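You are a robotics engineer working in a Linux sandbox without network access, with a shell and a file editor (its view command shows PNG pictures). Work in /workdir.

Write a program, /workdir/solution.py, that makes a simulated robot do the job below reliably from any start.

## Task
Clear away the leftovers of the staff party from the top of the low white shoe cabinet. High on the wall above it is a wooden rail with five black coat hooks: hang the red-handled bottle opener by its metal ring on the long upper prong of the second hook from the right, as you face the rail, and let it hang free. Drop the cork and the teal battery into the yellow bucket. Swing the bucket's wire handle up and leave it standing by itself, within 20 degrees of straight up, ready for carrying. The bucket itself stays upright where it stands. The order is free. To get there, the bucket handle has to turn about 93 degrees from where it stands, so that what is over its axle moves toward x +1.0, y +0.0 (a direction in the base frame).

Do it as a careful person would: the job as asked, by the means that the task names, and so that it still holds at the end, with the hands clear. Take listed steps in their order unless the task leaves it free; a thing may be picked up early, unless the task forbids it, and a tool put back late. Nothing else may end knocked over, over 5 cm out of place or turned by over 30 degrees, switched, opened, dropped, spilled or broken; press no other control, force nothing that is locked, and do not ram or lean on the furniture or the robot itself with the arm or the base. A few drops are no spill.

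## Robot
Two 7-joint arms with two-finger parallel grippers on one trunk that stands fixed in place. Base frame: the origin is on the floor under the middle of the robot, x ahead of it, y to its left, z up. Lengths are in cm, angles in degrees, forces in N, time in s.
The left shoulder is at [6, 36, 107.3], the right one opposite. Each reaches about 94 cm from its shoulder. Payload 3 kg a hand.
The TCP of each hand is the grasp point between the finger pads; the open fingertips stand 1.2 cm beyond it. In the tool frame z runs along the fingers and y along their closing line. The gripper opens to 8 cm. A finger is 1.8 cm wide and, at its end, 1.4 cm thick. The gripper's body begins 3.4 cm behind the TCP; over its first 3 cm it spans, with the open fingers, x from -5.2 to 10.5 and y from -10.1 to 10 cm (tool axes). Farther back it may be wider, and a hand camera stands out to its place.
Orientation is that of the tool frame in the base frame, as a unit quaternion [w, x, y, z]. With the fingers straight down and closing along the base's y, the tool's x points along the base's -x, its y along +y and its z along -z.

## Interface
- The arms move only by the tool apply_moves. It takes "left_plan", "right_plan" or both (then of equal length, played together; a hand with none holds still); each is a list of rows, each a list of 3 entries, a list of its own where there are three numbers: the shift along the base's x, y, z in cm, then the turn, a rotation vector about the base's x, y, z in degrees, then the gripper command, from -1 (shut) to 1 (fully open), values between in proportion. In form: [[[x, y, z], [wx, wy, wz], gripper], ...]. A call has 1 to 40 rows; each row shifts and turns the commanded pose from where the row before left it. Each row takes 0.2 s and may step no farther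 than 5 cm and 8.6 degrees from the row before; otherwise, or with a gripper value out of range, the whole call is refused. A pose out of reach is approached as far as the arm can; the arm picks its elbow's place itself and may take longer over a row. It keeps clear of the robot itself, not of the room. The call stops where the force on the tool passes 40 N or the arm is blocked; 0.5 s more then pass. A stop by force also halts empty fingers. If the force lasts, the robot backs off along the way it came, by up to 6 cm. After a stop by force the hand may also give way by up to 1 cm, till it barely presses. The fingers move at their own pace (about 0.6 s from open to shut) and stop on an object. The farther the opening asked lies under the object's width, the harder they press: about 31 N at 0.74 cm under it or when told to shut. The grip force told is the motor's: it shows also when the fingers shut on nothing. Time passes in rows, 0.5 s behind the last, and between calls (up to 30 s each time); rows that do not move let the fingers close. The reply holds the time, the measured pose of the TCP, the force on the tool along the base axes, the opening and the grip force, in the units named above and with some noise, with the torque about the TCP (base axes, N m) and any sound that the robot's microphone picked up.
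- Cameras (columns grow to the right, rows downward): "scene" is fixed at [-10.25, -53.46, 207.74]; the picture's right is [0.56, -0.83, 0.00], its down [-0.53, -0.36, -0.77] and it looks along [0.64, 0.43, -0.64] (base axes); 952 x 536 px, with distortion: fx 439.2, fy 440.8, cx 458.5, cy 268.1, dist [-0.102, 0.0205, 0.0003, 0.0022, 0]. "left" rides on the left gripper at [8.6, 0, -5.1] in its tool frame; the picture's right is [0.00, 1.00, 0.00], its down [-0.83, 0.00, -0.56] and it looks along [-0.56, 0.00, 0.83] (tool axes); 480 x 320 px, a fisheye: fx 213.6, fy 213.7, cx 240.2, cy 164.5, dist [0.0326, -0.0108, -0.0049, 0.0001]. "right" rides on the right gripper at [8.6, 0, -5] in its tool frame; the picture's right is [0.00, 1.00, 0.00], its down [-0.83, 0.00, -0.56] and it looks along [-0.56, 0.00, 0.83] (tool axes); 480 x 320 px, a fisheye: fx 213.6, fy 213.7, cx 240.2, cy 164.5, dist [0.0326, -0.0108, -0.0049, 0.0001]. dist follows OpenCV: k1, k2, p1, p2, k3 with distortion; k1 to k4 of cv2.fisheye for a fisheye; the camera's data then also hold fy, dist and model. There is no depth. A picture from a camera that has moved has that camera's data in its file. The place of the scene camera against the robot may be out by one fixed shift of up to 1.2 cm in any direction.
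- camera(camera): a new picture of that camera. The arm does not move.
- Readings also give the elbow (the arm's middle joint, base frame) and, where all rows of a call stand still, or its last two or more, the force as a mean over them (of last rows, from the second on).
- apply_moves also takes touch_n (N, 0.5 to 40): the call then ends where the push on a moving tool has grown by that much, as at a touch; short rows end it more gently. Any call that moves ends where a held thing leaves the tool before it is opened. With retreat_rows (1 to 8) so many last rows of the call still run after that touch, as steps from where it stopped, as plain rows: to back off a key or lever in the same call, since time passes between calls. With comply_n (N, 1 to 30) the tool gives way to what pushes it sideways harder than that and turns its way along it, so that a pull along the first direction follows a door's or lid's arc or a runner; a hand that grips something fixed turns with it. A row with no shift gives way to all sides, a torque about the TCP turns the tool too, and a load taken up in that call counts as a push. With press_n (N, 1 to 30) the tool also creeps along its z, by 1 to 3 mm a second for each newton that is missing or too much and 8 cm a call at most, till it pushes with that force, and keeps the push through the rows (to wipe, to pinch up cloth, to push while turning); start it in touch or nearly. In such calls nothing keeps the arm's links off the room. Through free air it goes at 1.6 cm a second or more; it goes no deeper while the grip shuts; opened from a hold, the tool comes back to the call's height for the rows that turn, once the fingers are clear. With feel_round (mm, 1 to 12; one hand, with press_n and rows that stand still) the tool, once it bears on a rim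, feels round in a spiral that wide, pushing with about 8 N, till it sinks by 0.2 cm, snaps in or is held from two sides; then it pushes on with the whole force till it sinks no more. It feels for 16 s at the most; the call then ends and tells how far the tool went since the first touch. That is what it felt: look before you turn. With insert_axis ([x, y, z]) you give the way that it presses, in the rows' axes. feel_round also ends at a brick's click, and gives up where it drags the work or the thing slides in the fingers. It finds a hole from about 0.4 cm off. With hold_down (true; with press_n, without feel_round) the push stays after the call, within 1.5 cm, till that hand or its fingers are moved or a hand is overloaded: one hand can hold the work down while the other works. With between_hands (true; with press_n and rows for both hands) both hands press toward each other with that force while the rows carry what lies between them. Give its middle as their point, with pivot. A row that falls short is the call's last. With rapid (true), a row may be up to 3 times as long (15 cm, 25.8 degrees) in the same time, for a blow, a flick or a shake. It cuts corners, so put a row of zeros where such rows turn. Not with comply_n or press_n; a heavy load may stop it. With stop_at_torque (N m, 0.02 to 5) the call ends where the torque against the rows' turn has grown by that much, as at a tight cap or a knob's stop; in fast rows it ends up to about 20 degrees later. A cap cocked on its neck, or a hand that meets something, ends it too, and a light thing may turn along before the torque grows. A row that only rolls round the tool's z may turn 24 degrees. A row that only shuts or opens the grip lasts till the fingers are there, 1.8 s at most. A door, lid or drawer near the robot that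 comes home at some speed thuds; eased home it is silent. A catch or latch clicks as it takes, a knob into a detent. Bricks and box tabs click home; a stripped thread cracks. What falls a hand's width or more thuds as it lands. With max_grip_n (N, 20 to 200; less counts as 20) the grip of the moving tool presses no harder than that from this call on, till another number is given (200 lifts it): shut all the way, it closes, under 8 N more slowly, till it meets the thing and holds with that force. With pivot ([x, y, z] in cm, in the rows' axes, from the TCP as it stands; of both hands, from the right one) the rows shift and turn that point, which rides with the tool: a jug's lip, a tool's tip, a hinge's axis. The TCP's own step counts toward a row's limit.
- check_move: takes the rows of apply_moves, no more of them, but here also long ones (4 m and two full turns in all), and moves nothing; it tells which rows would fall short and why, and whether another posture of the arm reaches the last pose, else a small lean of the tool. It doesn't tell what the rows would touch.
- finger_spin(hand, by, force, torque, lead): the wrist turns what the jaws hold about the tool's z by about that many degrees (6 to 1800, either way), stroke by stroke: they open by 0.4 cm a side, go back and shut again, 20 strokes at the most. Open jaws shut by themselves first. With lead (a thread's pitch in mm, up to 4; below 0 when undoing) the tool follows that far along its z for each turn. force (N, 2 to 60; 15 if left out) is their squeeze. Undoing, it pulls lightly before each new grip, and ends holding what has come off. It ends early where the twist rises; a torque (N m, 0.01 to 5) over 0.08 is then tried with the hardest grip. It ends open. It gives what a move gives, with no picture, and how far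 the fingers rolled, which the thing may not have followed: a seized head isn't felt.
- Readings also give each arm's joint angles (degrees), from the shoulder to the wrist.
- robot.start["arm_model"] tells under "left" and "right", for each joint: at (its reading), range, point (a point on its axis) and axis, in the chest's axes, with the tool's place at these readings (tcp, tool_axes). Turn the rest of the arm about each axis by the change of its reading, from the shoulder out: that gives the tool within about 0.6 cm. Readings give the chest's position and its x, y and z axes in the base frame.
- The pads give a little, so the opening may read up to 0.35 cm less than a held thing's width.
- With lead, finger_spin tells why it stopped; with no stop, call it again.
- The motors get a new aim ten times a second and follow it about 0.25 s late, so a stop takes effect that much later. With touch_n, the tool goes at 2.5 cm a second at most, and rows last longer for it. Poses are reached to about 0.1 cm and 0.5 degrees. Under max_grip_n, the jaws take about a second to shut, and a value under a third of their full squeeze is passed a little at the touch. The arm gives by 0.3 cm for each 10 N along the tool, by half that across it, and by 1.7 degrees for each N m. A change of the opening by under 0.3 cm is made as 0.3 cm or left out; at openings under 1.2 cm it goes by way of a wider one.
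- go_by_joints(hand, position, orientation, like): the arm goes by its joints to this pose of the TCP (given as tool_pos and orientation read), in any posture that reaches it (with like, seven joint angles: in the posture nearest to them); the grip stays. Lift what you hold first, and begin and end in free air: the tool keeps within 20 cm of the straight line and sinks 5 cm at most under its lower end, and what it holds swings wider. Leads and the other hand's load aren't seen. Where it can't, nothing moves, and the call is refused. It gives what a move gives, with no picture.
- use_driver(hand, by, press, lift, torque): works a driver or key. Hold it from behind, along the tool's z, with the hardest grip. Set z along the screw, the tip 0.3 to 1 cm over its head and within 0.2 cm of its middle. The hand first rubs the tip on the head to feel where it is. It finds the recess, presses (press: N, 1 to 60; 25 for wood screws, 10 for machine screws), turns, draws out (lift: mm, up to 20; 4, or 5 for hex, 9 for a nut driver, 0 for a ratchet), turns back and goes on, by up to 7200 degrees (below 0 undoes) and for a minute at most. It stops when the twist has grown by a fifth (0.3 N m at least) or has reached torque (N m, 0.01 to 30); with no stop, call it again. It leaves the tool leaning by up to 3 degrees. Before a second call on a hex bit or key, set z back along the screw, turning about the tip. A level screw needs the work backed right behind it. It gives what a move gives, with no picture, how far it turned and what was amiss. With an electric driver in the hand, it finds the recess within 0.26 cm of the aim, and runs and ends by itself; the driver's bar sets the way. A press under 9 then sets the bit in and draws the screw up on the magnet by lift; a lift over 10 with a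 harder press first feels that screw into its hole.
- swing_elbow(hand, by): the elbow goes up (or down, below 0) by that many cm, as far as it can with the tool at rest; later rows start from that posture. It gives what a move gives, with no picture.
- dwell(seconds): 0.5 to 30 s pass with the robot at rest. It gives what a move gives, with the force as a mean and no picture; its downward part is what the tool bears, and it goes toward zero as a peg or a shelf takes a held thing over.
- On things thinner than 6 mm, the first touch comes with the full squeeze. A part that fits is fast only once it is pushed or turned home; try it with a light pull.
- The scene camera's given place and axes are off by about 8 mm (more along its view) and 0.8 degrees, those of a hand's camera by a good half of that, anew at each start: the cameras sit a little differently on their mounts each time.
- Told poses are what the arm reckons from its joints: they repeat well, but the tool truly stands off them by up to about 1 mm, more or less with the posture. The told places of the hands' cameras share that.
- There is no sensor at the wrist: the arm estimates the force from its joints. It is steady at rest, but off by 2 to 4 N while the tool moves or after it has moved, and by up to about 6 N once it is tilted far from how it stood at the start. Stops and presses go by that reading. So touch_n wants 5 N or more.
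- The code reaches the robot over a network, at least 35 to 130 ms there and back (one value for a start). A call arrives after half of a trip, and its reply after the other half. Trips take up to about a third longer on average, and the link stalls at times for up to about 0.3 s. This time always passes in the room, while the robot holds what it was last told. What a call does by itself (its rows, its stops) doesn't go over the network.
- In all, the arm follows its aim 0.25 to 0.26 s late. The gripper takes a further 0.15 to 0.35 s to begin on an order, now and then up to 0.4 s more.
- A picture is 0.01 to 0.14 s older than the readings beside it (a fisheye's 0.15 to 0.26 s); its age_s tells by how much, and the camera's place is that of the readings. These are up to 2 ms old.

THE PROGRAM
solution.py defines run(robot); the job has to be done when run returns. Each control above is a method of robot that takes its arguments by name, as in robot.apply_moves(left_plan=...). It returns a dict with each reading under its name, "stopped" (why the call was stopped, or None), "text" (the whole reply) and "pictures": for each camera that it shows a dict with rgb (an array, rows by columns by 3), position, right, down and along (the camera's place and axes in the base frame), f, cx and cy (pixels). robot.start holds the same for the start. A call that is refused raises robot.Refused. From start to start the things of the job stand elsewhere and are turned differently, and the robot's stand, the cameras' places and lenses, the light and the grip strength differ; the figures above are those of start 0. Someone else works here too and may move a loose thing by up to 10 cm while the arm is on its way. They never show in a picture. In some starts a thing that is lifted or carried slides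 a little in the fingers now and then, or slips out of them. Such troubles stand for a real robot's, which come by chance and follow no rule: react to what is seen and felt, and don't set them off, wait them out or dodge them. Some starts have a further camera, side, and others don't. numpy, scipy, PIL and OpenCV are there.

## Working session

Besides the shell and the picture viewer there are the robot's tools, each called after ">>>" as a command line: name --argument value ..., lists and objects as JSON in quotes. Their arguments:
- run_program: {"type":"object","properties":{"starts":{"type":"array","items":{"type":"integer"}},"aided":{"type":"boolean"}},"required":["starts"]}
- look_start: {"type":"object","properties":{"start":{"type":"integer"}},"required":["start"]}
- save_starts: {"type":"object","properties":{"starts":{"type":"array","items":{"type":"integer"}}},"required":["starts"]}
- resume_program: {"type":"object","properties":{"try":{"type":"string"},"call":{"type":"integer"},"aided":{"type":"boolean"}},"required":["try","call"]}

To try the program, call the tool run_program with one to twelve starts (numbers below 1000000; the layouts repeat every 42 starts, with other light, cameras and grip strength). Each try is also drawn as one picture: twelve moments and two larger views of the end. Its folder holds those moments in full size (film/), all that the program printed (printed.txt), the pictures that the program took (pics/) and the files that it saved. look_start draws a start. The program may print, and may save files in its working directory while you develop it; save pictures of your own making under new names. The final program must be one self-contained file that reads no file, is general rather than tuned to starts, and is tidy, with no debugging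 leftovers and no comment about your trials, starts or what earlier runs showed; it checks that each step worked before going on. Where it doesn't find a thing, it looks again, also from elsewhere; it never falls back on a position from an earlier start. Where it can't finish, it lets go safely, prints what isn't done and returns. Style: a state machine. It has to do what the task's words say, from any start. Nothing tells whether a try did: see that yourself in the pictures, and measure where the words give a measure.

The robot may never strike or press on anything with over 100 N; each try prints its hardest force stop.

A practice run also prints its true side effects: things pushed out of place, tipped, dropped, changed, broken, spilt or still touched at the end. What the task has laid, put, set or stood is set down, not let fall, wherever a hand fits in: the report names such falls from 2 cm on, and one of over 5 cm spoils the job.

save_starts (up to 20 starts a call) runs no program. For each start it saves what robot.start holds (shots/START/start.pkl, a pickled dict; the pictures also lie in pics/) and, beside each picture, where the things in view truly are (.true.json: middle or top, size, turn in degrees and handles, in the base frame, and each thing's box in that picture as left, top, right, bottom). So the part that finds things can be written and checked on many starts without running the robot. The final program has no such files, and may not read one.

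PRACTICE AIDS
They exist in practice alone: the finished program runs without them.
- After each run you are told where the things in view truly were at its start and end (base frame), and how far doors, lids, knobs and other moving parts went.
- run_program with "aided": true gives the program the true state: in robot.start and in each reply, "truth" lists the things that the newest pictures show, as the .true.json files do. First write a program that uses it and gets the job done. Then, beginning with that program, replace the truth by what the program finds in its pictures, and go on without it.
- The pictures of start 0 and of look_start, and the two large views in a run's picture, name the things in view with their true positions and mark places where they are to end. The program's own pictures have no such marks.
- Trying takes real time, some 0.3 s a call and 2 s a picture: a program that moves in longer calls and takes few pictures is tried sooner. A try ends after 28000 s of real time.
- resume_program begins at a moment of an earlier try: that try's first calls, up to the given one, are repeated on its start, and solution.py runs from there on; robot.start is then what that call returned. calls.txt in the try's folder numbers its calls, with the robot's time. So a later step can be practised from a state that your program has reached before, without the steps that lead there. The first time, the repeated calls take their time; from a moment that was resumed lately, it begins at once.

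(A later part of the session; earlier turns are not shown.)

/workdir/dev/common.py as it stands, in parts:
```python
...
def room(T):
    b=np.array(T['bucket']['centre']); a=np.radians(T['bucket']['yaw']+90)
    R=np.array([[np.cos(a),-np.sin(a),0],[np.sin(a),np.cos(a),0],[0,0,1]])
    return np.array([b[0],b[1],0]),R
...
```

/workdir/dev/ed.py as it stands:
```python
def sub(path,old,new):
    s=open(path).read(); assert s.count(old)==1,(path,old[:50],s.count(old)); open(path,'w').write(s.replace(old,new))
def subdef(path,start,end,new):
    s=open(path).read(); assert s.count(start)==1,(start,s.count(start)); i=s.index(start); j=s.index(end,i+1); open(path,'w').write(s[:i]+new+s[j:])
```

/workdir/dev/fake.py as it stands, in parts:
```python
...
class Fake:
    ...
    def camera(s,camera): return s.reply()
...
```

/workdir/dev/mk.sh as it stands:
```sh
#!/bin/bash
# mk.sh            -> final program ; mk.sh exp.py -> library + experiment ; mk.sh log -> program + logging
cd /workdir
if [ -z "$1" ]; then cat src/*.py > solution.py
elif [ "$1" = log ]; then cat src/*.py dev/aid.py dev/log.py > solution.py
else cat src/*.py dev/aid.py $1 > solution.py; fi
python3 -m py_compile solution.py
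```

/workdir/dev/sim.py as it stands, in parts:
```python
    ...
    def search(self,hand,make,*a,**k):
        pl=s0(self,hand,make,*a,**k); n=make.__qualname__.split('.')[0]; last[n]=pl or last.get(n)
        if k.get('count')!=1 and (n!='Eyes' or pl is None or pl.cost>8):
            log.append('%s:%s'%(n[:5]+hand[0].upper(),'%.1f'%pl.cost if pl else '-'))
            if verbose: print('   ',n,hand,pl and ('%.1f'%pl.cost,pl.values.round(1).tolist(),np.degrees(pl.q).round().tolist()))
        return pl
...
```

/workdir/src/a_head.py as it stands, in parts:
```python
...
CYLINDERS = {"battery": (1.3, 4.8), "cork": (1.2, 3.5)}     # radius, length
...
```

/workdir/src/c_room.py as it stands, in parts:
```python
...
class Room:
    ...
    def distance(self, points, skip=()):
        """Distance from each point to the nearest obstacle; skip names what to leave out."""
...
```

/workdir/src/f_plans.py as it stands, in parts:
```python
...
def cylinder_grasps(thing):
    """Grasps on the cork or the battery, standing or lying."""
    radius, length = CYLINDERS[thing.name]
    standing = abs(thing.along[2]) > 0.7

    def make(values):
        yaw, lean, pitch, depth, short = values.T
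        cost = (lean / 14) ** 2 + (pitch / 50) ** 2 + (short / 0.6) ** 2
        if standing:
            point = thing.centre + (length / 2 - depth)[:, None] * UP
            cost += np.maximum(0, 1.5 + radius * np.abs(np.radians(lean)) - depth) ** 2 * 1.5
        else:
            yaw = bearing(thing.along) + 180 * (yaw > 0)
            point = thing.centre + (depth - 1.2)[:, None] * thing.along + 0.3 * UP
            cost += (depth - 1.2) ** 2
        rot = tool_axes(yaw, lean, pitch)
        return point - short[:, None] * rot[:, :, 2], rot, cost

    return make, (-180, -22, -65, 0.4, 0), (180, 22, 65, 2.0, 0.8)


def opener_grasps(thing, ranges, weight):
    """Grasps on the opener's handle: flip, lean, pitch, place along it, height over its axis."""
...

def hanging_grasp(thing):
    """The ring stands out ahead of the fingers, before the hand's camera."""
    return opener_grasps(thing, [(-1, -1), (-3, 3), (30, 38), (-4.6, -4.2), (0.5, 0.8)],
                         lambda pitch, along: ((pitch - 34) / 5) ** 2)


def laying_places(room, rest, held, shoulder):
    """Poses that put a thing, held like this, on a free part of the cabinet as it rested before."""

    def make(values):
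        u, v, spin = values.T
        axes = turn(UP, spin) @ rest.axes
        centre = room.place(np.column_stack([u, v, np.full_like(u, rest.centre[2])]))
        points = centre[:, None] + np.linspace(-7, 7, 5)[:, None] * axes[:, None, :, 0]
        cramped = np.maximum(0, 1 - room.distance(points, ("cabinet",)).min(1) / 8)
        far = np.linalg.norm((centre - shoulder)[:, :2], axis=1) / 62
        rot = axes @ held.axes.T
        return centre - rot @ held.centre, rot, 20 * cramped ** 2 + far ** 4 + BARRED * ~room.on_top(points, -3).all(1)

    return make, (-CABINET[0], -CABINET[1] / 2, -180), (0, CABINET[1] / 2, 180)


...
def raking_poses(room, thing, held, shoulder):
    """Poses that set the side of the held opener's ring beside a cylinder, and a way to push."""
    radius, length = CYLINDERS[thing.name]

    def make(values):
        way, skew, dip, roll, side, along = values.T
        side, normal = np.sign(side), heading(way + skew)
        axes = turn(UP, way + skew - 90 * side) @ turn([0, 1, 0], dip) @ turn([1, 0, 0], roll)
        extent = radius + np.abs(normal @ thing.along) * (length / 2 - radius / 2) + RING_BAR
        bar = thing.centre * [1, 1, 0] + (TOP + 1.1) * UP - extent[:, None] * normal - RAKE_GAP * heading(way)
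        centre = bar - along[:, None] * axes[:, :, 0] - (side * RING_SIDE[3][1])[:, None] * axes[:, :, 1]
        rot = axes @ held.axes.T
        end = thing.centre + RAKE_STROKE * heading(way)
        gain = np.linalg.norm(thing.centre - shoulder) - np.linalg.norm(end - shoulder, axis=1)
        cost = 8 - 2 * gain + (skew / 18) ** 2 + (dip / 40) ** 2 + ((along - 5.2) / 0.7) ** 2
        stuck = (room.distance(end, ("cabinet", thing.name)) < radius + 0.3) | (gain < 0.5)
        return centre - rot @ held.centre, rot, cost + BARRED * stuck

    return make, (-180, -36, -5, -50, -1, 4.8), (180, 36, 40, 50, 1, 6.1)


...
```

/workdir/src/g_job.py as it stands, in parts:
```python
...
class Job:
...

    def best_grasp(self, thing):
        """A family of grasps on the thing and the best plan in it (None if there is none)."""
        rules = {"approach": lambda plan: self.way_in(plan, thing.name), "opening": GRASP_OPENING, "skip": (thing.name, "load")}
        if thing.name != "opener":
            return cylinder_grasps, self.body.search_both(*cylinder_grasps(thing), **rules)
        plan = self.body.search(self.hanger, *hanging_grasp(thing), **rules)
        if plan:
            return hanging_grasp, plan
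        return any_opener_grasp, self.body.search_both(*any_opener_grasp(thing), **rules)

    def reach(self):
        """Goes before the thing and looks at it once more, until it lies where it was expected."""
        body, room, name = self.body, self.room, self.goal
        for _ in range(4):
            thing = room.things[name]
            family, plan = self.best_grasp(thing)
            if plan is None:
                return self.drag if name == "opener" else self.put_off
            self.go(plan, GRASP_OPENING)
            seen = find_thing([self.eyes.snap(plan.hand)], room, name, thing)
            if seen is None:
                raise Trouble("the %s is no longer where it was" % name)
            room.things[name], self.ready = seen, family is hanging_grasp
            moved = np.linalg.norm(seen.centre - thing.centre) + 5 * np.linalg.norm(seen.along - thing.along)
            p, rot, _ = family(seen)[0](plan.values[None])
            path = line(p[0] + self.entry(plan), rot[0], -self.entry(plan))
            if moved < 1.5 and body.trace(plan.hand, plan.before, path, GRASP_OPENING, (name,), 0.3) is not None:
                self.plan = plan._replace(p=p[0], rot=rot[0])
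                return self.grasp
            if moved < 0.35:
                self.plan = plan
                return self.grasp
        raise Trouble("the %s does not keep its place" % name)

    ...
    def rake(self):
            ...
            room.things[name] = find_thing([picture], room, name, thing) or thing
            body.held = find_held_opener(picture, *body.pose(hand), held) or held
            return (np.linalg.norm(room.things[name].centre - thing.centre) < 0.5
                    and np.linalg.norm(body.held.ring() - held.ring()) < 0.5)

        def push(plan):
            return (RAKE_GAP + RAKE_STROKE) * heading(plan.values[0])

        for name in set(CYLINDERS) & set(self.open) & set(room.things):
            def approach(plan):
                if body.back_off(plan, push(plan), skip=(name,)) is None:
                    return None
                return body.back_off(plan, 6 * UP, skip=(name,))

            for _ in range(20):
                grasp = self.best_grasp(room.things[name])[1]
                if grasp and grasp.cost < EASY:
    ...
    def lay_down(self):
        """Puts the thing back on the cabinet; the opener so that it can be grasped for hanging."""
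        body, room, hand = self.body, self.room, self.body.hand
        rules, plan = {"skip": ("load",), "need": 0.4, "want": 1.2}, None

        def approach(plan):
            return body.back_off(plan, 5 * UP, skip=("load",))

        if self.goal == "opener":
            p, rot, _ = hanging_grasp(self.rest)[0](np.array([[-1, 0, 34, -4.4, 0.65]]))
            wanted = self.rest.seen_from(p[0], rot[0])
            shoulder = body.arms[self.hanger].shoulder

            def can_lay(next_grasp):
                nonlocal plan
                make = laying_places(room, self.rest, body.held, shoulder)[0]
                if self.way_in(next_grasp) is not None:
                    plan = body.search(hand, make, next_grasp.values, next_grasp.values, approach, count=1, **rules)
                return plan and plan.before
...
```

```bash
cd /workdir && grep -B9 -A14 "left the tool" runs/013_start5/log.txt | cut -c1-170 | tail -28; echo ======; grep -B6 -A10 "drop: stopped" runs/013_start7/log.txt | cut -c1-170; echo =====; grep -A8 "\] rake" runs/013_start36/log.txt | cut -c1-170;  echo =====; grep -A18 "\] rake" runs/013_start40/log.txt | cut -c1-170; echo ====; grep -A8 "\] drag" runs/013_start5/log.txt | cut -c1-170
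```

```text
      see opener 2 err [ 0.08  0.13 -0.27] 1
      see opener 2 err [ 0.08  0.13 -0.27] 1
[123|199s|cpu 28] reach opener right
      plan opener_grasps right ('3.5', [-1.0, -0.0, 33.8, -4.6, 0.7], [39, 79, -27, 100, -11, 20, -52])
      see opener 1 err [ 0.11  0.1  -0.27] 1
[128|205s|cpu 29] grasp opener right
[132|213s|cpu 29] rake opener right
[132|213s|cpu 29] hang opener right
      plan threading_poses right ('1.2', [2.9, 50.5, -1.1], [24, 2, -16, 79, -27, 13, -153])
      stop: stopped (right hand): the held thing left the tool; the commanded pose is now the measured one [0.3 0.6 2.1]
hang: stopped (right hand): the held thing left the tool; the commanded pose is now the measured one
[134|217s|cpu 30] recover opener right
[136|221s|cpu 30] locate opener right
      see opener 1 err [ 0.04  0.05 -0.37] 1
      see opener 2 err [ 0.01  0.04 -0.37] 1
      see opener 2 err [ 0.01  0.04 -0.37] 1
[142|230s|cpu 32] reach opener right
      plan opener_grasps right ('4.5', [-1.0, -0.1, 33.8, -4.5, 0.7], [12, 73, -2, 92, -151, 19, -10])
      see opener 1 err [-0.01  0.06 -0.37] -0
[147|238s|cpu 33] grasp opener right
[151|245s|cpu 33] rake opener right
[151|245s|cpu 33] hang opener right
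      plan threading_poses right ('1.3', [-0.3, 49.6, 0.9], [12, 2, -3, 77, -33, 16, -146])
      held [ 7.2  -0.05  6.92] was [ 7.36 -0.15  6.55] [ 0.19  0.1  -0.15]
      stop: stopped in row 5 (right hand): the force on the tool changed by as much as was asked; the commanded pose now l [ 1.7  1.  -0.8]
======
      plan cylinder_grasps right ('0.1', [-116.4, -0.4, 0.6, 1.4, 0.0], [9, 69, 0, 104, -3, 8, -52])
      see battery 1 err [-0.03 -0.08  0.  ] up 1.0
[17|24s|cpu 7] grasp battery right
[21|31s|cpu 7] drop battery right
      plan dropping_places right ('0.8', [-83.5, -10.3, 5.2, -15.7, 1.1, 3.7], [41, 62, -15, 77, 6, 35, -66])
      stop: stopped (right hand): the held thing left the tool; the commanded pose is now the measured one [ 0.1 -0.6 -0.4]
drop: stopped (right hand): the held thing left the tool; the commanded pose is now the measured one
[22|34s|cpu 8] recover battery right
[24|38s|cpu 8] locate battery right
      see battery 1 err [ 0.26 -0.44  0.  ] up 0.0
      see battery 2 err [ 0.07 -0.2   0.  ] up 0.0
      see battery 2 err [ 0.07 -0.2   0.  ] up 0.0
      see cork 2 err [ 0.26 -0.77 -0.5 ] up 0.0
      see opener 2 err [ 0.19 -0.05 -0.37] 1
[30|46s|cpu 10] reach battery right
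      plan cylinder_grasps right ('2.2', [-34.3, 0.0, 0.1, 1.2, 0.5], [0, 81, -1, 74, 2, 25, 44])
      see battery 1 err [-0.02 -0.15  0.  ] up 0.0
=====
[109|170s|cpu 26] rake opener right
      plan cylinder_grasps right None
      plan raking_poses right None
[109|170s|cpu 27] hang opener right
      plan threading_poses right ('1.3', [-0.4, 49.4, 1.3], [44, 7, -15, 67, -58, 35, -123])
      held [ 7.43 -0.03  6.65] was [ 7.38 -0.01  6.73] [ 0.28 -0.17  0.03]
      stop: stopped in row 4 (right hand): the force on the tool changed by as much as was asked; the commanded pose now l [ 0.7 -0.3  0.5]
[122|192s|cpu 29] check_hook opener right
[127|200s|cpu 30] locate battery right
=====
[102|164s|cpu 23] rake opener left
      plan cylinder_grasps left None
      plan raking_poses left ('3.8', [136.3, -11.5, 24.6, -31.1, 0.2, 5.6], [13, 91, 3, 57, 17, 3, -133])
      see cork 1 err [ 0.01 -0.1   0.05] up 1.0
      held [ 7.45 -0.03  6.42] was [ 7.4  -0.05  6.62] [ 0.05 -0.31 -0.31]
      see cork 1 err [-0.03 -0.12  0.05] up 1.0
      held [ 7.52 -0.04  6.56] was [ 7.45 -0.03  6.42] [ 0.17 -0.25 -0.34]
      plan cylinder_grasps left ('4.8', [-161.7, 0.7, -26.5, 0.7, 0.4], [11, 98, -12, 47, -13, 13, 45])
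[113|187s|cpu 27] hang opener left
      plan threading_poses left ('1.6', [-7.4, 50.0, 0.1], [46, 10, -34, 62, -70, 62, -120])
      held [6.84 0.   7.1 ] was [ 7.52 -0.04  6.56] [ 0.11  0.12 -0.09]
      plan threading_poses left ('1.2', [-1.1, 50.3, 0.4], [29, 11, -13, 62, -84, 66, -113])
      held [6.85 0.02 7.02] was [6.84 0.   7.1 ] [-0.01 -0.06  0.03]
      stop: stopped in row 6 (left hand): the force on the tool changed by as much as was asked; the commanded pose now li [ 2.5 10.6 -5.6]
[129|218s|cpu 31] check_hook opener left
[133|223s|cpu 31] locate cork left
      see cork 1 err [-0.08 -0.09  0.05] up 1.0
      see cork 2 err [ 0.07 -0.12  0.05] up 1.0
      see cork 2 err [ 0.07 -0.12  0.05] up 1.0
====
[88|136s|cpu 21] drag opener right
      plan dragging_poses right ('2.0', [-146.0, 5.0, -30.0, 0.5, 12.0], [-6, 92, 11, 55, 45, 17, -83])
      stop: stopped in row 16 (right hand): the force on the tool changed by as much as was asked; the commanded pose now  [1.1 1.4 0.1]
[95|155s|cpu 22] locate opener right
      see opener 1 err [ 0.18  0.   -0.27] 2
      see opener 2 err [ 0.22  0.06 -0.27] 1
      see opener 2 err [ 0.22  0.06 -0.27] 1
[102|166s|cpu 24] reach opener right
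      plan opener_grasps right None
```

```bash
cd /workdir && export OMP_NUM_THREADS=1 OPENBLAS_NUM_THREADS=1; python3 - <<'E'
import sys; sys.path.insert(0,'dev')
from ed import *
subdef('src/f_plans.py','def hanging_grasp','def laying_places','''def hanging_grasp(thing, tilt=34, place=-4.4):
    """The ring stands out ahead of the fingers, before the hand's camera."""
    return opener_grasps(thing, [(-1, -1), (-3, 3), (tilt - 4, tilt + 4), (place - 0.2, place + 0.2), (0.5, 0.8)],
                         lambda pitch, along: ((pitch - tilt) / 5) ** 2)


def raking_grasp(thing):
    """A grasp for hanging in which the ring stands out farther."""
    return hanging_grasp(thing, 47, -5.4)


''')
sub('src/f_plans.py','''        stuck = (room.distance(end, ("cabinet", thing.name)) < radius + 0.3) | (gain < 0.5)
''','''        stuck = (room.distance(end, skip) < min(room.distance(thing.centre, skip), 3.0)) | (gain < 0.5)
''')
sub('src/f_plans.py','''    radius, length = CYLINDERS[thing.name]

    def make(values):
        way, skew''','''    (radius, length), skip = CYLINDERS[thing.name], ("cabinet", thing.name)

    def make(values):
        way, skew''')
sub('src/f_plans.py','(-180, -36, -5, -50, -1, 4.8), (180, 36, 40, 50, 1, 6.1)','(-180, -33, -5, -50, -1, 4.8), (180, 33, 40, 50, 1, 6.1)')
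sub('src/g_job.py','''        plan = self.body.search(self.hanger, *hanging_grasp(thing), **rules)
        if plan:
            return hanging_grasp, plan
''','''        plan = self.body.search(self.hanger, *self.useful_grasp()(thing), **rules)
        if plan:
            return self.useful_grasp(), plan
''')
sub('src/g_job.py','''    def best_grasp(self''','''    def left_over(self):
        """The cork and the battery, as far as they are known to be on the cabinet."""
        return [name for name in CYLINDERS if name in self.open and name in self.room.things]

    def useful_grasp(self):
        """The family of grasps with which the opener can do what is to be done with it."""
        return raking_grasp if self.left_over() else hanging_grasp

    def best_grasp(self''')
sub('src/g_job.py','family is hanging_grasp','family is self.useful_grasp()')
sub('src/g_job.py','for name in set(CYLINDERS) & set(self.open) & set(room.things):','for name in self.left_over():')
sub('src/g_job.py','''            p, rot, _ = hanging_grasp(self.rest)[0](np.array([[-1, 0, 34, -4.4, 0.65]]))
''','''            grasps, low, high = self.useful_grasp()(self.rest)
            p, rot, _ = grasps((low + high)[None] / 2)
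''')
E
(python3 dev/sim.py 36 > /tmp/a.txt 2>&1 &  python3 dev/sim.py 40 > /tmp/b.txt 2>&1; wait); cat /tmp/a.txt /tmp/b.txt | cut -c1-430; dev/mk.sh log; grep -B3 -A5 "no longer" runs/013_start40/log.txt runs/013_start4/log.txt | cut -c1-170
```

```text
36 ok 62s cylinR:- cylinL:- PUT_OFF cylinR:1.0 droppR:1.7 openeR:- openeR:5.9 openeL:- LAY_DOWN layinR:2.9 openeR:3.3 cylinR:- rakinR:7.7 [-1.6 -7.9] cylinR:- rakinR:5.9 [ -1.9 -12.9] cylinR:- rakinR:5.3 !no clear way for the right arm! RECOVER cylinR:- rakinR:5.3 !no clear way for the right arm! RECOVER cylinR:- rakinR:5.3 !no clear way for the right arm! RECOVER cylinR:- rakinR:5.3 !no clear way for the right arm! RECOVER LA
40 ok 20s cylinL:0.9 droppL:0.9 cylinL:- cylinR:- PUT_OFF openeL:5.9 cylinL:- rakinL:3.6 [ -6.6 -21.1] cylinL:3.7 threaL:1.5 cylinL:3.9 cylinR:- droppL:0.8 swingL:1.0
runs/013_start40/log.txt-[23|36s|cpu 7] reach battery left
runs/013_start40/log.txt-      plan cylinder_grasps left ('0.8', [97.4, -2.7, 33.4, 1.5, 0.0], [22, 86, -23, 69, -10, 43, -58])
runs/013_start40/log.txt-      see battery None (1)
runs/013_start40/log.txt:reach: the battery is no longer where it was
runs/013_start40/log.txt-[27|41s|cpu 8] recover battery left
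runs/013_start40/log.txt-[29|45s|cpu 8] locate battery left
runs/013_start40/log.txt-      see battery 1 err [0.17 0.14 0.  ] up 1.0
runs/013_start40/log.txt-      see battery 2 err [0.14 0.08 0.  ] up 1.0
runs/013_start40/log.txt-      see battery 2 err [0.14 0.08 0.  ] up 1.0
--
runs/013_start4/log.txt-      plan cylinder_grasps right None
runs/013_start4/log.txt-      plan cylinder_grasps left ('12.6', [46.1, 18.6, 51.1, 1.0, 0.8], [31, 98, -2, 41, -80, 45, -30])
runs/013_start4/log.txt-      see battery None (1)
runs/013_start4/log.txt:reach: the battery is no longer where it was
runs/013_start4/log.txt-[32|47s|cpu 8] recover battery left
runs/013_start4/log.txt-[34|51s|cpu 8] locate battery left
runs/013_start4/log.txt-      see battery None (1)
runs/013_start4/log.txt-      see battery 1 err [-0.29 -0.41  0.  ] up 1.0
runs/013_start4/log.txt-      see battery 2 err [-0.05  0.07  0.  ] up 1.0
```

>>> run_program --starts '[36,8,9,10,12,13,14,15,16,17,18,19]' --aided true

```text
start 36: the program ran to its end; ended at 751 s after 407 calls; force stops 0; side effects: battery on the floor; picture: runs/014_start36/film.png
truly, at the start (base frame, cm): bottle opener middle [71.6, -6.3, 51.2], turned -148.0 degrees; fourth coat hooks hook top [74.5, -4.0, 166.8], turned -90.0 degrees; battery middle [78.1, 6.9, 52.4], turned 11.0 degrees; bucket middle [65.0, 25.0, 63.2], turned -90.0 degrees; cork middle [58.4, -5.1, 51.7], turned -171.0 degrees; bucket handle middle [51.7, 25.0, 73.8], turned to 93.0 degrees (shut 93.0, open -93.0)
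truly, at the end (base frame, cm): bottle opener middle [72.2, -3.6, 161.1], turned 14.0 degrees; fourth coat hooks hook top [74.5, -4.0, 166.8], turned -90.0 degrees; battery middle [78.6, -29.9, 1.3], turned 1.0 degrees; bucket middle [65.9, 25.0, 63.2], turned -90.0 degrees; cork middle [70.2, 31.7, 51.5], turned -35.0 degrees; bucket handle middle [65.2, 25.0, 87.8], turned to 2.8 degrees (shut 93.0, open -93.0)
truly, parts that move: bucket handle turns from 93 (shut) to -93 (open) degrees: 93 at the start, 2.8 to 93 on the way, 2.8 at the end; shoe cabinet flap turns from 0 (shut) to 90 (open) degrees: -0 at the start, -0 to -0 on the way, -0 at the end
rake: no clear way for the right arm
rake: no clear way for the right arm
rake: no clear way for the right arm
rake: no clear way for the right arm
check_bucket: the battery does not show in the bucket
check_bucket: the battery does not show in the bucket
check_bucket: the battery does not show in the bucket
Not done: the battery is not in the bucket.
END cpu 177 put_off lay_down lay_down

start 8: the program ran to its end; ended at 311 s after 186 calls; force stops 0; side effects: none; picture: runs/014_start8/film.png
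truly, at the start (base frame, cm): bottle opener middle [73.2, 31.5, 51.2], turned 128.0 degrees; fourth coat hooks hook top [76.7, 35.7, 166.8], turned -45.0 degrees; battery middle [68.6, 23.5, 52.4], turned 157.0 degrees; bucket middle [49.5, 49.5, 63.2], turned -45.0 degrees; cork middle [59.8, 22.9, 51.7], turned 0.0 degrees; bucket handle middle [40.1, 40.1, 73.8], turned to 93.0 degrees (shut 93.0, open -93.0)
truly, at the end (base frame, cm): bottle opener middle [74.8, 33.8, 161.2], turned 30.0 degrees; fourth coat hooks hook top [76.7, 35.7, 166.8], turned -45.0 degrees; battery middle [47.4, 50.3, 51.7], turned -84.0 degrees; bucket middle [49.6, 49.8, 63.2], turned -45.0 degrees; cork middle [46.7, 42.0, 52.4], turned -17.0 degrees; bucket handle middle [49.3, 49.6, 87.8], turned to 1.7 degrees (shut 93.0, open -93.0)
truly, parts that move: bucket handle turns from 93 (shut) to -93 (open) degrees: 93 at the start, 1.7 to 93 on the way, 1.7 at the end; shoe cabinet flap turns from 0 (shut) to 90 (open) degrees: -0 at the start, -0 to -0 on the way, -0 at the end
grasp: the fingers missed the opener
END cpu 36 lay_down

start 9: the program ran to its end; ended at 263 s after 164 calls; force stops 0; side effects: none; picture: runs/014_start9/film.png
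truly, at the start (base frame, cm): bottle opener middle [75.5, -42.7, 51.2], turned 144.0 degrees; fourth coat hooks hook top [79.5, -29.0, 166.8], turned -90.0 degrees; battery middle [65.2, -39.0, 52.4], turned -99.0 degrees; bucket middle [70.0, 0.0, 63.2], turned -90.0 degrees; cork middle [80.4, -32.6, 51.7], turned -140.0 degrees; bucket handle middle [56.7, 0.0, 73.8], turned to 93.0 degrees (shut 93.0, open -93.0); key cabinet door middle [60.1, 54.8, 148.0], turned to 0.0 degrees (shut 0.0, open 105.0)
truly, at the end (base frame, cm): bottle opener middle [77.0, -29.3, 161.1], turned -20.0 degrees; fourth coat hooks hook top [79.5, -29.0, 166.8], turned -90.0 degrees; battery middle [71.6, -3.9, 51.7], turned -139.0 degrees; bucket middle [70.4, -0.1, 63.2], turned -90.0 degrees; cork middle [65.0, 5.7, 51.5], turned 26.0 degrees; bucket handle middle [70.4, -0.1, 87.8], turned to -0.1 degrees (shut 93.0, open -93.0); key cabinet door middle [60.1, 54.8, 148.0], turned to 0.0 degrees (shut 0.0, open 105.0)
truly, parts that move: bucket handle turns from 93 (shut) to -93 (open) degrees: 93 at the start, -0.1 to 93 on the way, -0.1 at the end; key cabinet door turns from 0 (shut) to 105 (open) degrees: 0 at the start, 0 to 0 on the way, 0 at the end; shoe cabinet flap turns from 0 (shut) to 90 (open) degrees: -0 at the start, -0 to -0 on the way, -0 at the end
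END cpu 31 lay_down

start 10: the program ran to its end; ended at 255 s after 155 calls; force stops 0; side effects: none; picture: runs/014_start10/film.png
truly, at the start (base frame, cm): bottle opener middle [56.4, -6.3, 51.2], turned 118.0 degrees; fourth coat hooks hook top [74.5, -4.0, 166.8], turned -90.0 degrees; battery middle [52.1, -22.2, 52.4], turned -34.0 degrees; bucket middle [65.0, 25.0, 63.2], turned -90.0 degrees; cork middle [74.7, -23.8, 51.7], turned 164.0 degrees; bucket handle middle [51.7, 25.0, 73.8], turned to 93.0 degrees (shut 93.0, open -93.0)
truly, at the end (base frame, cm): bottle opener middle [72.0, -3.7, 161.1], turned 16.0 degrees; fourth coat hooks hook top [74.5, -4.0, 166.8], turned -90.0 degrees; battery middle [68.7, 29.7, 52.8], turned 122.0 degrees; bucket middle [65.4, 25.0, 63.2], turned -90.0 degrees; cork middle [63.6, 24.0, 51.5], turned -50.0 degrees; bucket handle middle [65.1, 25.0, 87.8], turned to 1.2 degrees (shut 93.0, open -93.0)
truly, parts that move: bucket handle turns from 93 (shut) to -93 (open) degrees: 93 at the start, 1.2 to 93 on the way, 1.2 at the end; shoe cabinet flap turns from 0 (shut) to 90 (open) degrees: -0 at the start, -0 to -0 on the way, -0 at the end
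END cpu 29

start 12: the program ran to its end; ended at 296 s after 180 calls; force stops 0; side effects: none; picture: runs/014_start12/film.png
truly, at the start (base frame, cm): bottle opener middle [73.8, -2.3, 51.2], turned -94.0 degrees; fourth coat hooks hook top [74.5, -4.0, 166.8], turned -90.0 degrees; battery middle [51.0, -9.1, 52.4], turned -18.0 degrees; bucket middle [65.0, 25.0, 63.2], turned -90.0 degrees; cork middle [76.5, -15.5, 51.7], turned -174.0 degrees; bucket handle middle [51.7, 25.0, 73.8], turned to 93.0 degrees (shut 93.0, open -93.0)
truly, at the end (base frame, cm): bottle opener middle [71.7, -4.0, 161.3], turned -5.0 degrees; fourth coat hooks hook top [74.5, -4.0, 166.8], turned -90.0 degrees; battery middle [71.0, 21.9, 52.8], turned 124.0 degrees; bucket middle [65.5, 25.0, 63.2], turned -90.0 degrees; cork middle [61.1, 18.7, 51.5], turned 132.0 degrees; bucket handle middle [65.3, 25.0, 87.8], turned to 1.0 degrees (shut 93.0, open -93.0)
truly, parts that move: bucket handle turns from 93 (shut) to -93 (open) degrees: 93 at the start, 1 to 93 on the way, 1 at the end; shoe cabinet flap turns from 0 (shut) to 90 (open) degrees: -0 at the start, -0 to -0 on the way, -0 at the end
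END cpu 36 drag lay_down

start 13: the program ran to its end; ended at 258 s after 143 calls; force stops 0; side effects: none; picture: runs/014_start13/film.png
truly, at the start (base frame, cm): bottle opener middle [73.9, 17.6, 51.2], turned -80.0 degrees; fourth coat hooks hook top [80.3, 39.2, 166.8], turned -45.0 degrees; battery middle [68.0, 34.4, 52.4], turned -12.0 degrees; bucket middle [53.0, 53.0, 63.2], turned -45.0 degrees; cork middle [57.4, 29.3, 51.7], turned 25.0 degrees; bucket handle middle [43.7, 43.6, 73.8], turned to 93.0 degrees (shut 93.0, open -93.0)
truly, at the end (base frame, cm): bottle opener middle [78.8, 37.3, 161.2], turned 27.0 degrees; fourth coat hooks hook top [80.3, 39.2, 166.8], turned -45.0 degrees; battery middle [53.2, 54.1, 51.7], turned 74.0 degrees; bucket middle [53.5, 53.2, 63.2], turned -45.0 degrees; cork middle [53.9, 48.3, 51.5], turned -5.0 degrees; bucket handle middle [53.5, 53.1, 87.8], turned to 0.4 degrees (shut 93.0, open -93.0)
truly, parts that move: bucket handle turns from 93 (shut) to -93 (open) degrees: 93 at the start, 0.4 to 93 on the way, 0.4 at the end; shoe cabinet flap turns from 0 (shut) to 90 (open) degrees: -0 at the start, -0 to -0 on the way, -0 at the end
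END cpu 33

start 14: the program ran to its end; ended at 250 s after 149 calls; force stops 0; side effects: none; picture: runs/014_start14/film.png
truly, at the start (base frame, cm): bottle opener middle [67.2, -6.5, 51.2], turned 53.0 degrees; fourth coat hooks hook top [74.5, -4.0, 166.8], turned -90.0 degrees; battery middle [55.6, -2.3, 52.4], turned -134.0 degrees; bucket middle [65.0, 25.0, 63.2], turned -90.0 degrees; cork middle [61.0, -25.4, 51.7], turned -141.0 degrees; bucket handle middle [51.7, 25.0, 73.8], turned to 93.0 degrees (shut 93.0, open -93.0)
truly, at the end (base frame, cm): bottle opener middle [72.2, -3.7, 161.2], turned 15.0 degrees; fourth coat hooks hook top [74.5, -4.0, 166.8], turned -90.0 degrees; battery middle [63.6, 25.6, 52.8], turned 31.0 degrees; bucket middle [65.6, 25.0, 63.2], turned -90.0 degrees; cork middle [71.8, 27.4, 52.1], turned -129.0 degrees; bucket handle middle [65.3, 25.0, 87.8], turned to 1.3 degrees (shut 93.0, open -93.0)
truly, parts that move: bucket handle turns from 93 (shut) to -93 (open) degrees: 93 at the start, 1.3 to 93 on the way, 1.3 at the end; shoe cabinet flap turns from 0 (shut) to 90 (open) degrees: -0 at the start, -0 to -0 on the way, -0 at the end
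END cpu 27

start 15: the program ran to its end; ended at 248 s after 146 calls; force stops 0; side effects: none; picture: runs/014_start15/film.png
truly, at the start (base frame, cm): bottle opener middle [72.1, -49.1, 51.2], turned -64.0 degrees; fourth coat hooks hook top [79.5, -34.0, 166.8], turned -90.0 degrees; battery middle [81.1, -43.9, 52.4], turned 111.0 degrees; bucket middle [70.0, -5.0, 63.2], turned -90.0 degrees; cork middle [71.1, -33.8, 51.7], turned -6.0 degrees; bucket handle middle [56.7, -5.0, 73.8], turned to 93.0 degrees (shut 93.0, open -93.0); key cabinet door middle [60.1, 49.8, 148.0], turned to 0.0 degrees (shut 0.0, open 105.0)
truly, at the end (base frame, cm): bottle opener middle [77.0, -34.3, 161.2], turned -19.0 degrees; fourth coat hooks hook top [79.5, -34.0, 166.8], turned -90.0 degrees; battery middle [72.7, -4.2, 51.7], turned 128.0 degrees; bucket middle [70.4, -4.9, 63.2], turned -90.0 degrees; cork middle [68.3, -2.9, 51.5], turned 44.0 degrees; bucket handle middle [70.3, -4.9, 87.8], turned to 0.5 degrees (shut 93.0, open -93.0); key cabinet door middle [60.1, 49.8, 148.0], turned to 0.0 degrees (shut 0.0, open 105.0)
truly, parts that move: bucket handle turns from 93 (shut) to -93 (open) degrees: 93 at the start, 0.5 to 93 on the way, 0.5 at the end; key cabinet door turns from 0 (shut) to 105 (open) degrees: 0 at the start, 0 to 0 on the way, 0 at the end; shoe cabinet flap turns from 0 (shut) to 90 (open) degrees: -0 at the start, -0 to -0 on the way, -0 at the end
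END cpu 30

start 16: the program ran to its end; ended at 341 s after 198 calls; force stops 0; side effects: none; picture: runs/014_start16/film.png
truly, at the start (base frame, cm): bottle opener middle [36.8, -76.2, 51.2], turned 55.0 degrees; fourth coat hooks hook top [35.7, -76.7, 166.8], turned -135.0 degrees; battery middle [17.0, -78.4, 52.4], turned 164.0 degrees; bucket middle [49.5, -49.5, 63.2], turned -135.0 degrees; cork middle [30.2, -71.5, 51.7], turned -170.0 degrees; bucket handle middle [40.1, -40.1, 73.8], turned to 93.0 degrees (shut 93.0, open -93.0); entrance door middle [39.9, 61.1, 99.9], turned to 0.0 degrees (shut 0.0, open 100.0)
truly, at the end (base frame, cm): bottle opener middle [33.7, -74.7, 161.2], turned -54.0 degrees; fourth coat hooks hook top [35.7, -76.7, 166.8], turned -135.0 degrees; battery middle [46.8, -54.1, 51.7], turned 11.0 degrees; bucket middle [49.8, -50.2, 63.2], turned -135.0 degrees; cork middle [42.7, -51.4, 51.5], turned -70.0 degrees; bucket handle middle [49.6, -50.0, 87.8], turned to 1.3 degrees (shut 93.0, open -93.0); entrance door middle [39.9, 61.1, 99.9], turned to 0.0 degrees (shut 0.0, open 100.0)
truly, parts that move: bucket handle turns from 93 (shut) to -93 (open) degrees: 93 at the start, 1.3 to 93 on the way, 1.3 at the end; entrance door turns from 0 (shut) to 100 (open) degrees: 0 at the start, 0 to 0 on the way, 0 at the end; shoe cabinet flap turns from 0 (shut) to 90 (open) degrees: -0 at the start, -0 to -0 on the way, -0 at the end
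find_hook: a move was refused: it found no way there; nothing moved
END cpu 42 drag lay_down

start 17: the program ran to its end; ended at 310 s after 179 calls; force stops 0; side effects: none; picture: runs/014_start17/film.png
truly, at the start (base frame, cm): bottle opener middle [71.8, -43.0, 51.2], turned 180.0 degrees; fourth coat hooks hook top [79.5, -34.0, 166.8], turned -90.0 degrees; battery middle [56.2, -26.7, 52.4], turned 125.0 degrees; bucket middle [70.0, -5.0, 63.2], turned -90.0 degrees; cork middle [72.2, -35.2, 51.7], turned 90.0 degrees; bucket handle middle [56.7, -5.0, 73.8], turned to 93.0 degrees (shut 93.0, open -93.0); key cabinet door middle [60.1, 49.8, 148.0], turned to 0.0 degrees (shut 0.0, open 105.0)
truly, at the end (base frame, cm): bottle opener middle [76.7, -34.1, 161.2], turned -6.0 degrees; fourth coat hooks hook top [79.5, -34.0, 166.8], turned -90.0 degrees; battery middle [71.1, -4.3, 52.8], turned 124.0 degrees; bucket middle [70.3, -5.0, 63.2], turned -90.0 degrees; bucket handle middle [70.3, -5.0, 87.8], turned to 0.2 degrees (shut 93.0, open -93.0); key cabinet door middle [60.1, 49.8, 148.0], turned to 0.0 degrees (shut 0.0, open 105.0)
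truly, parts that move: bucket handle turns from 93 (shut) to -93 (open) degrees: 93 at the start, 0.2 to 93 on the way, 0.2 at the end; key cabinet door turns from 0 (shut) to 105 (open) degrees: 0 at the start, 0 to 0 on the way, 0 at the end; shoe cabinet flap turns from 0 (shut) to 90 (open) degrees: -0 at the start, -0 to -0 on the way, -0 at the end
grasp: the fingers missed the battery
END cpu 34 lay_down

start 18: the program ran to its end; ended at 305 s after 190 calls; force stops 0; side effects: none; picture: runs/014_start18/film.png
truly, at the start (base frame, cm): bottle opener middle [75.5, -49.1, 51.2], turned -176.0 degrees; fourth coat hooks hook top [79.5, -34.0, 166.8], turned -90.0 degrees; battery middle [58.2, -40.2, 52.4], turned 174.0 degrees; bucket middle [70.0, -5.0, 63.2], turned -90.0 degrees; bucket handle middle [56.7, -5.0, 73.8], turned to 93.0 degrees (shut 93.0, open -93.0); key cabinet door middle [60.1, 49.8, 148.0], turned to 0.0 degrees (shut 0.0, open 105.0)
truly, at the end (base frame, cm): bottle opener middle [76.6, -34.0, 161.3], turned -6.0 degrees; fourth coat hooks hook top [79.5, -34.0, 166.8], turned -90.0 degrees; battery middle [70.2, -5.1, 51.7], turned -145.0 degrees; bucket middle [70.8, -5.4, 63.2], turned -91.0 degrees; cork middle [67.2, -1.5, 51.5], turned 23.0 degrees; bucket handle middle [70.4, -5.4, 87.8], turned to 1.4 degrees (shut 93.0, open -93.0); key cabinet door middle [60.1, 49.8, 148.0], turned to 0.0 degrees (shut 0.0, open 105.0)
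truly, parts that move: bucket handle turns from 93 (shut) to -93 (open) degrees: 93 at the start, 1.4 to 93 on the way, 1.4 at the end; key cabinet door turns from 0 (shut) to 105 (open) degrees: 0 at the start, 0 to 0 on the way, 0 at the end; shoe cabinet flap turns from 0 (shut) to 90 (open) degrees: -0 at the start, -0 to -0 on the way, -0 at the end
reach: the cork is no longer where it was
END cpu 39 lay_down

start 19: the program ran to its end; ended at 264 s after 165 calls; force stops 0; side effects: none; picture: runs/014_start19/film.png
truly, at the start (base frame, cm): bottle opener middle [71.8, -38.4, 51.2], turned -145.0 degrees; fourth coat hooks hook top [79.5, -29.0, 166.8], turned -90.0 degrees; battery middle [68.9, -27.8, 52.4], turned -156.0 degrees; bucket middle [70.0, 0.0, 63.2], turned -90.0 degrees; cork middle [57.0, -23.2, 51.7], turned 143.0 degrees; bucket handle middle [56.7, 0.0, 73.8], turned to 93.0 degrees (shut 93.0, open -93.0); key cabinet door middle [60.1, 54.8, 148.0], turned to 0.0 degrees (shut 0.0, open 105.0)
truly, at the end (base frame, cm): bottle opener middle [76.7, -29.0, 161.3], turned 3.0 degrees; fourth coat hooks hook top [79.5, -29.0, 166.8], turned -90.0 degrees; battery middle [66.2, 2.4, 51.7], turned -115.0 degrees; bucket middle [70.3, 0.0, 63.2], turned -90.0 degrees; cork middle [69.4, -5.1, 51.5], turned 157.0 degrees; bucket handle middle [70.4, 0.0, 87.8], turned to -0.5 degrees (shut 93.0, open -93.0); key cabinet door middle [60.1, 54.8, 148.0], turned to 0.0 degrees (shut 0.0, open 105.0)
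truly, parts that move: bucket handle turns from 93 (shut) to -93 (open) degrees: 93 at the start, -0.5 to 93 on the way, -0.5 at the end; key cabinet door turns from 0 (shut) to 105 (open) degrees: 0 at the start, 0 to 0 on the way, 0 at the end; shoe cabinet flap turns from 0 (shut) to 90 (open) degrees: -0 at the start, -0 to -0 on the way, -0 at the end
lay_down: stopped (right hand): the held thing left the tool; the commanded pose is now the measured one
END cpu 35 lay_down
```

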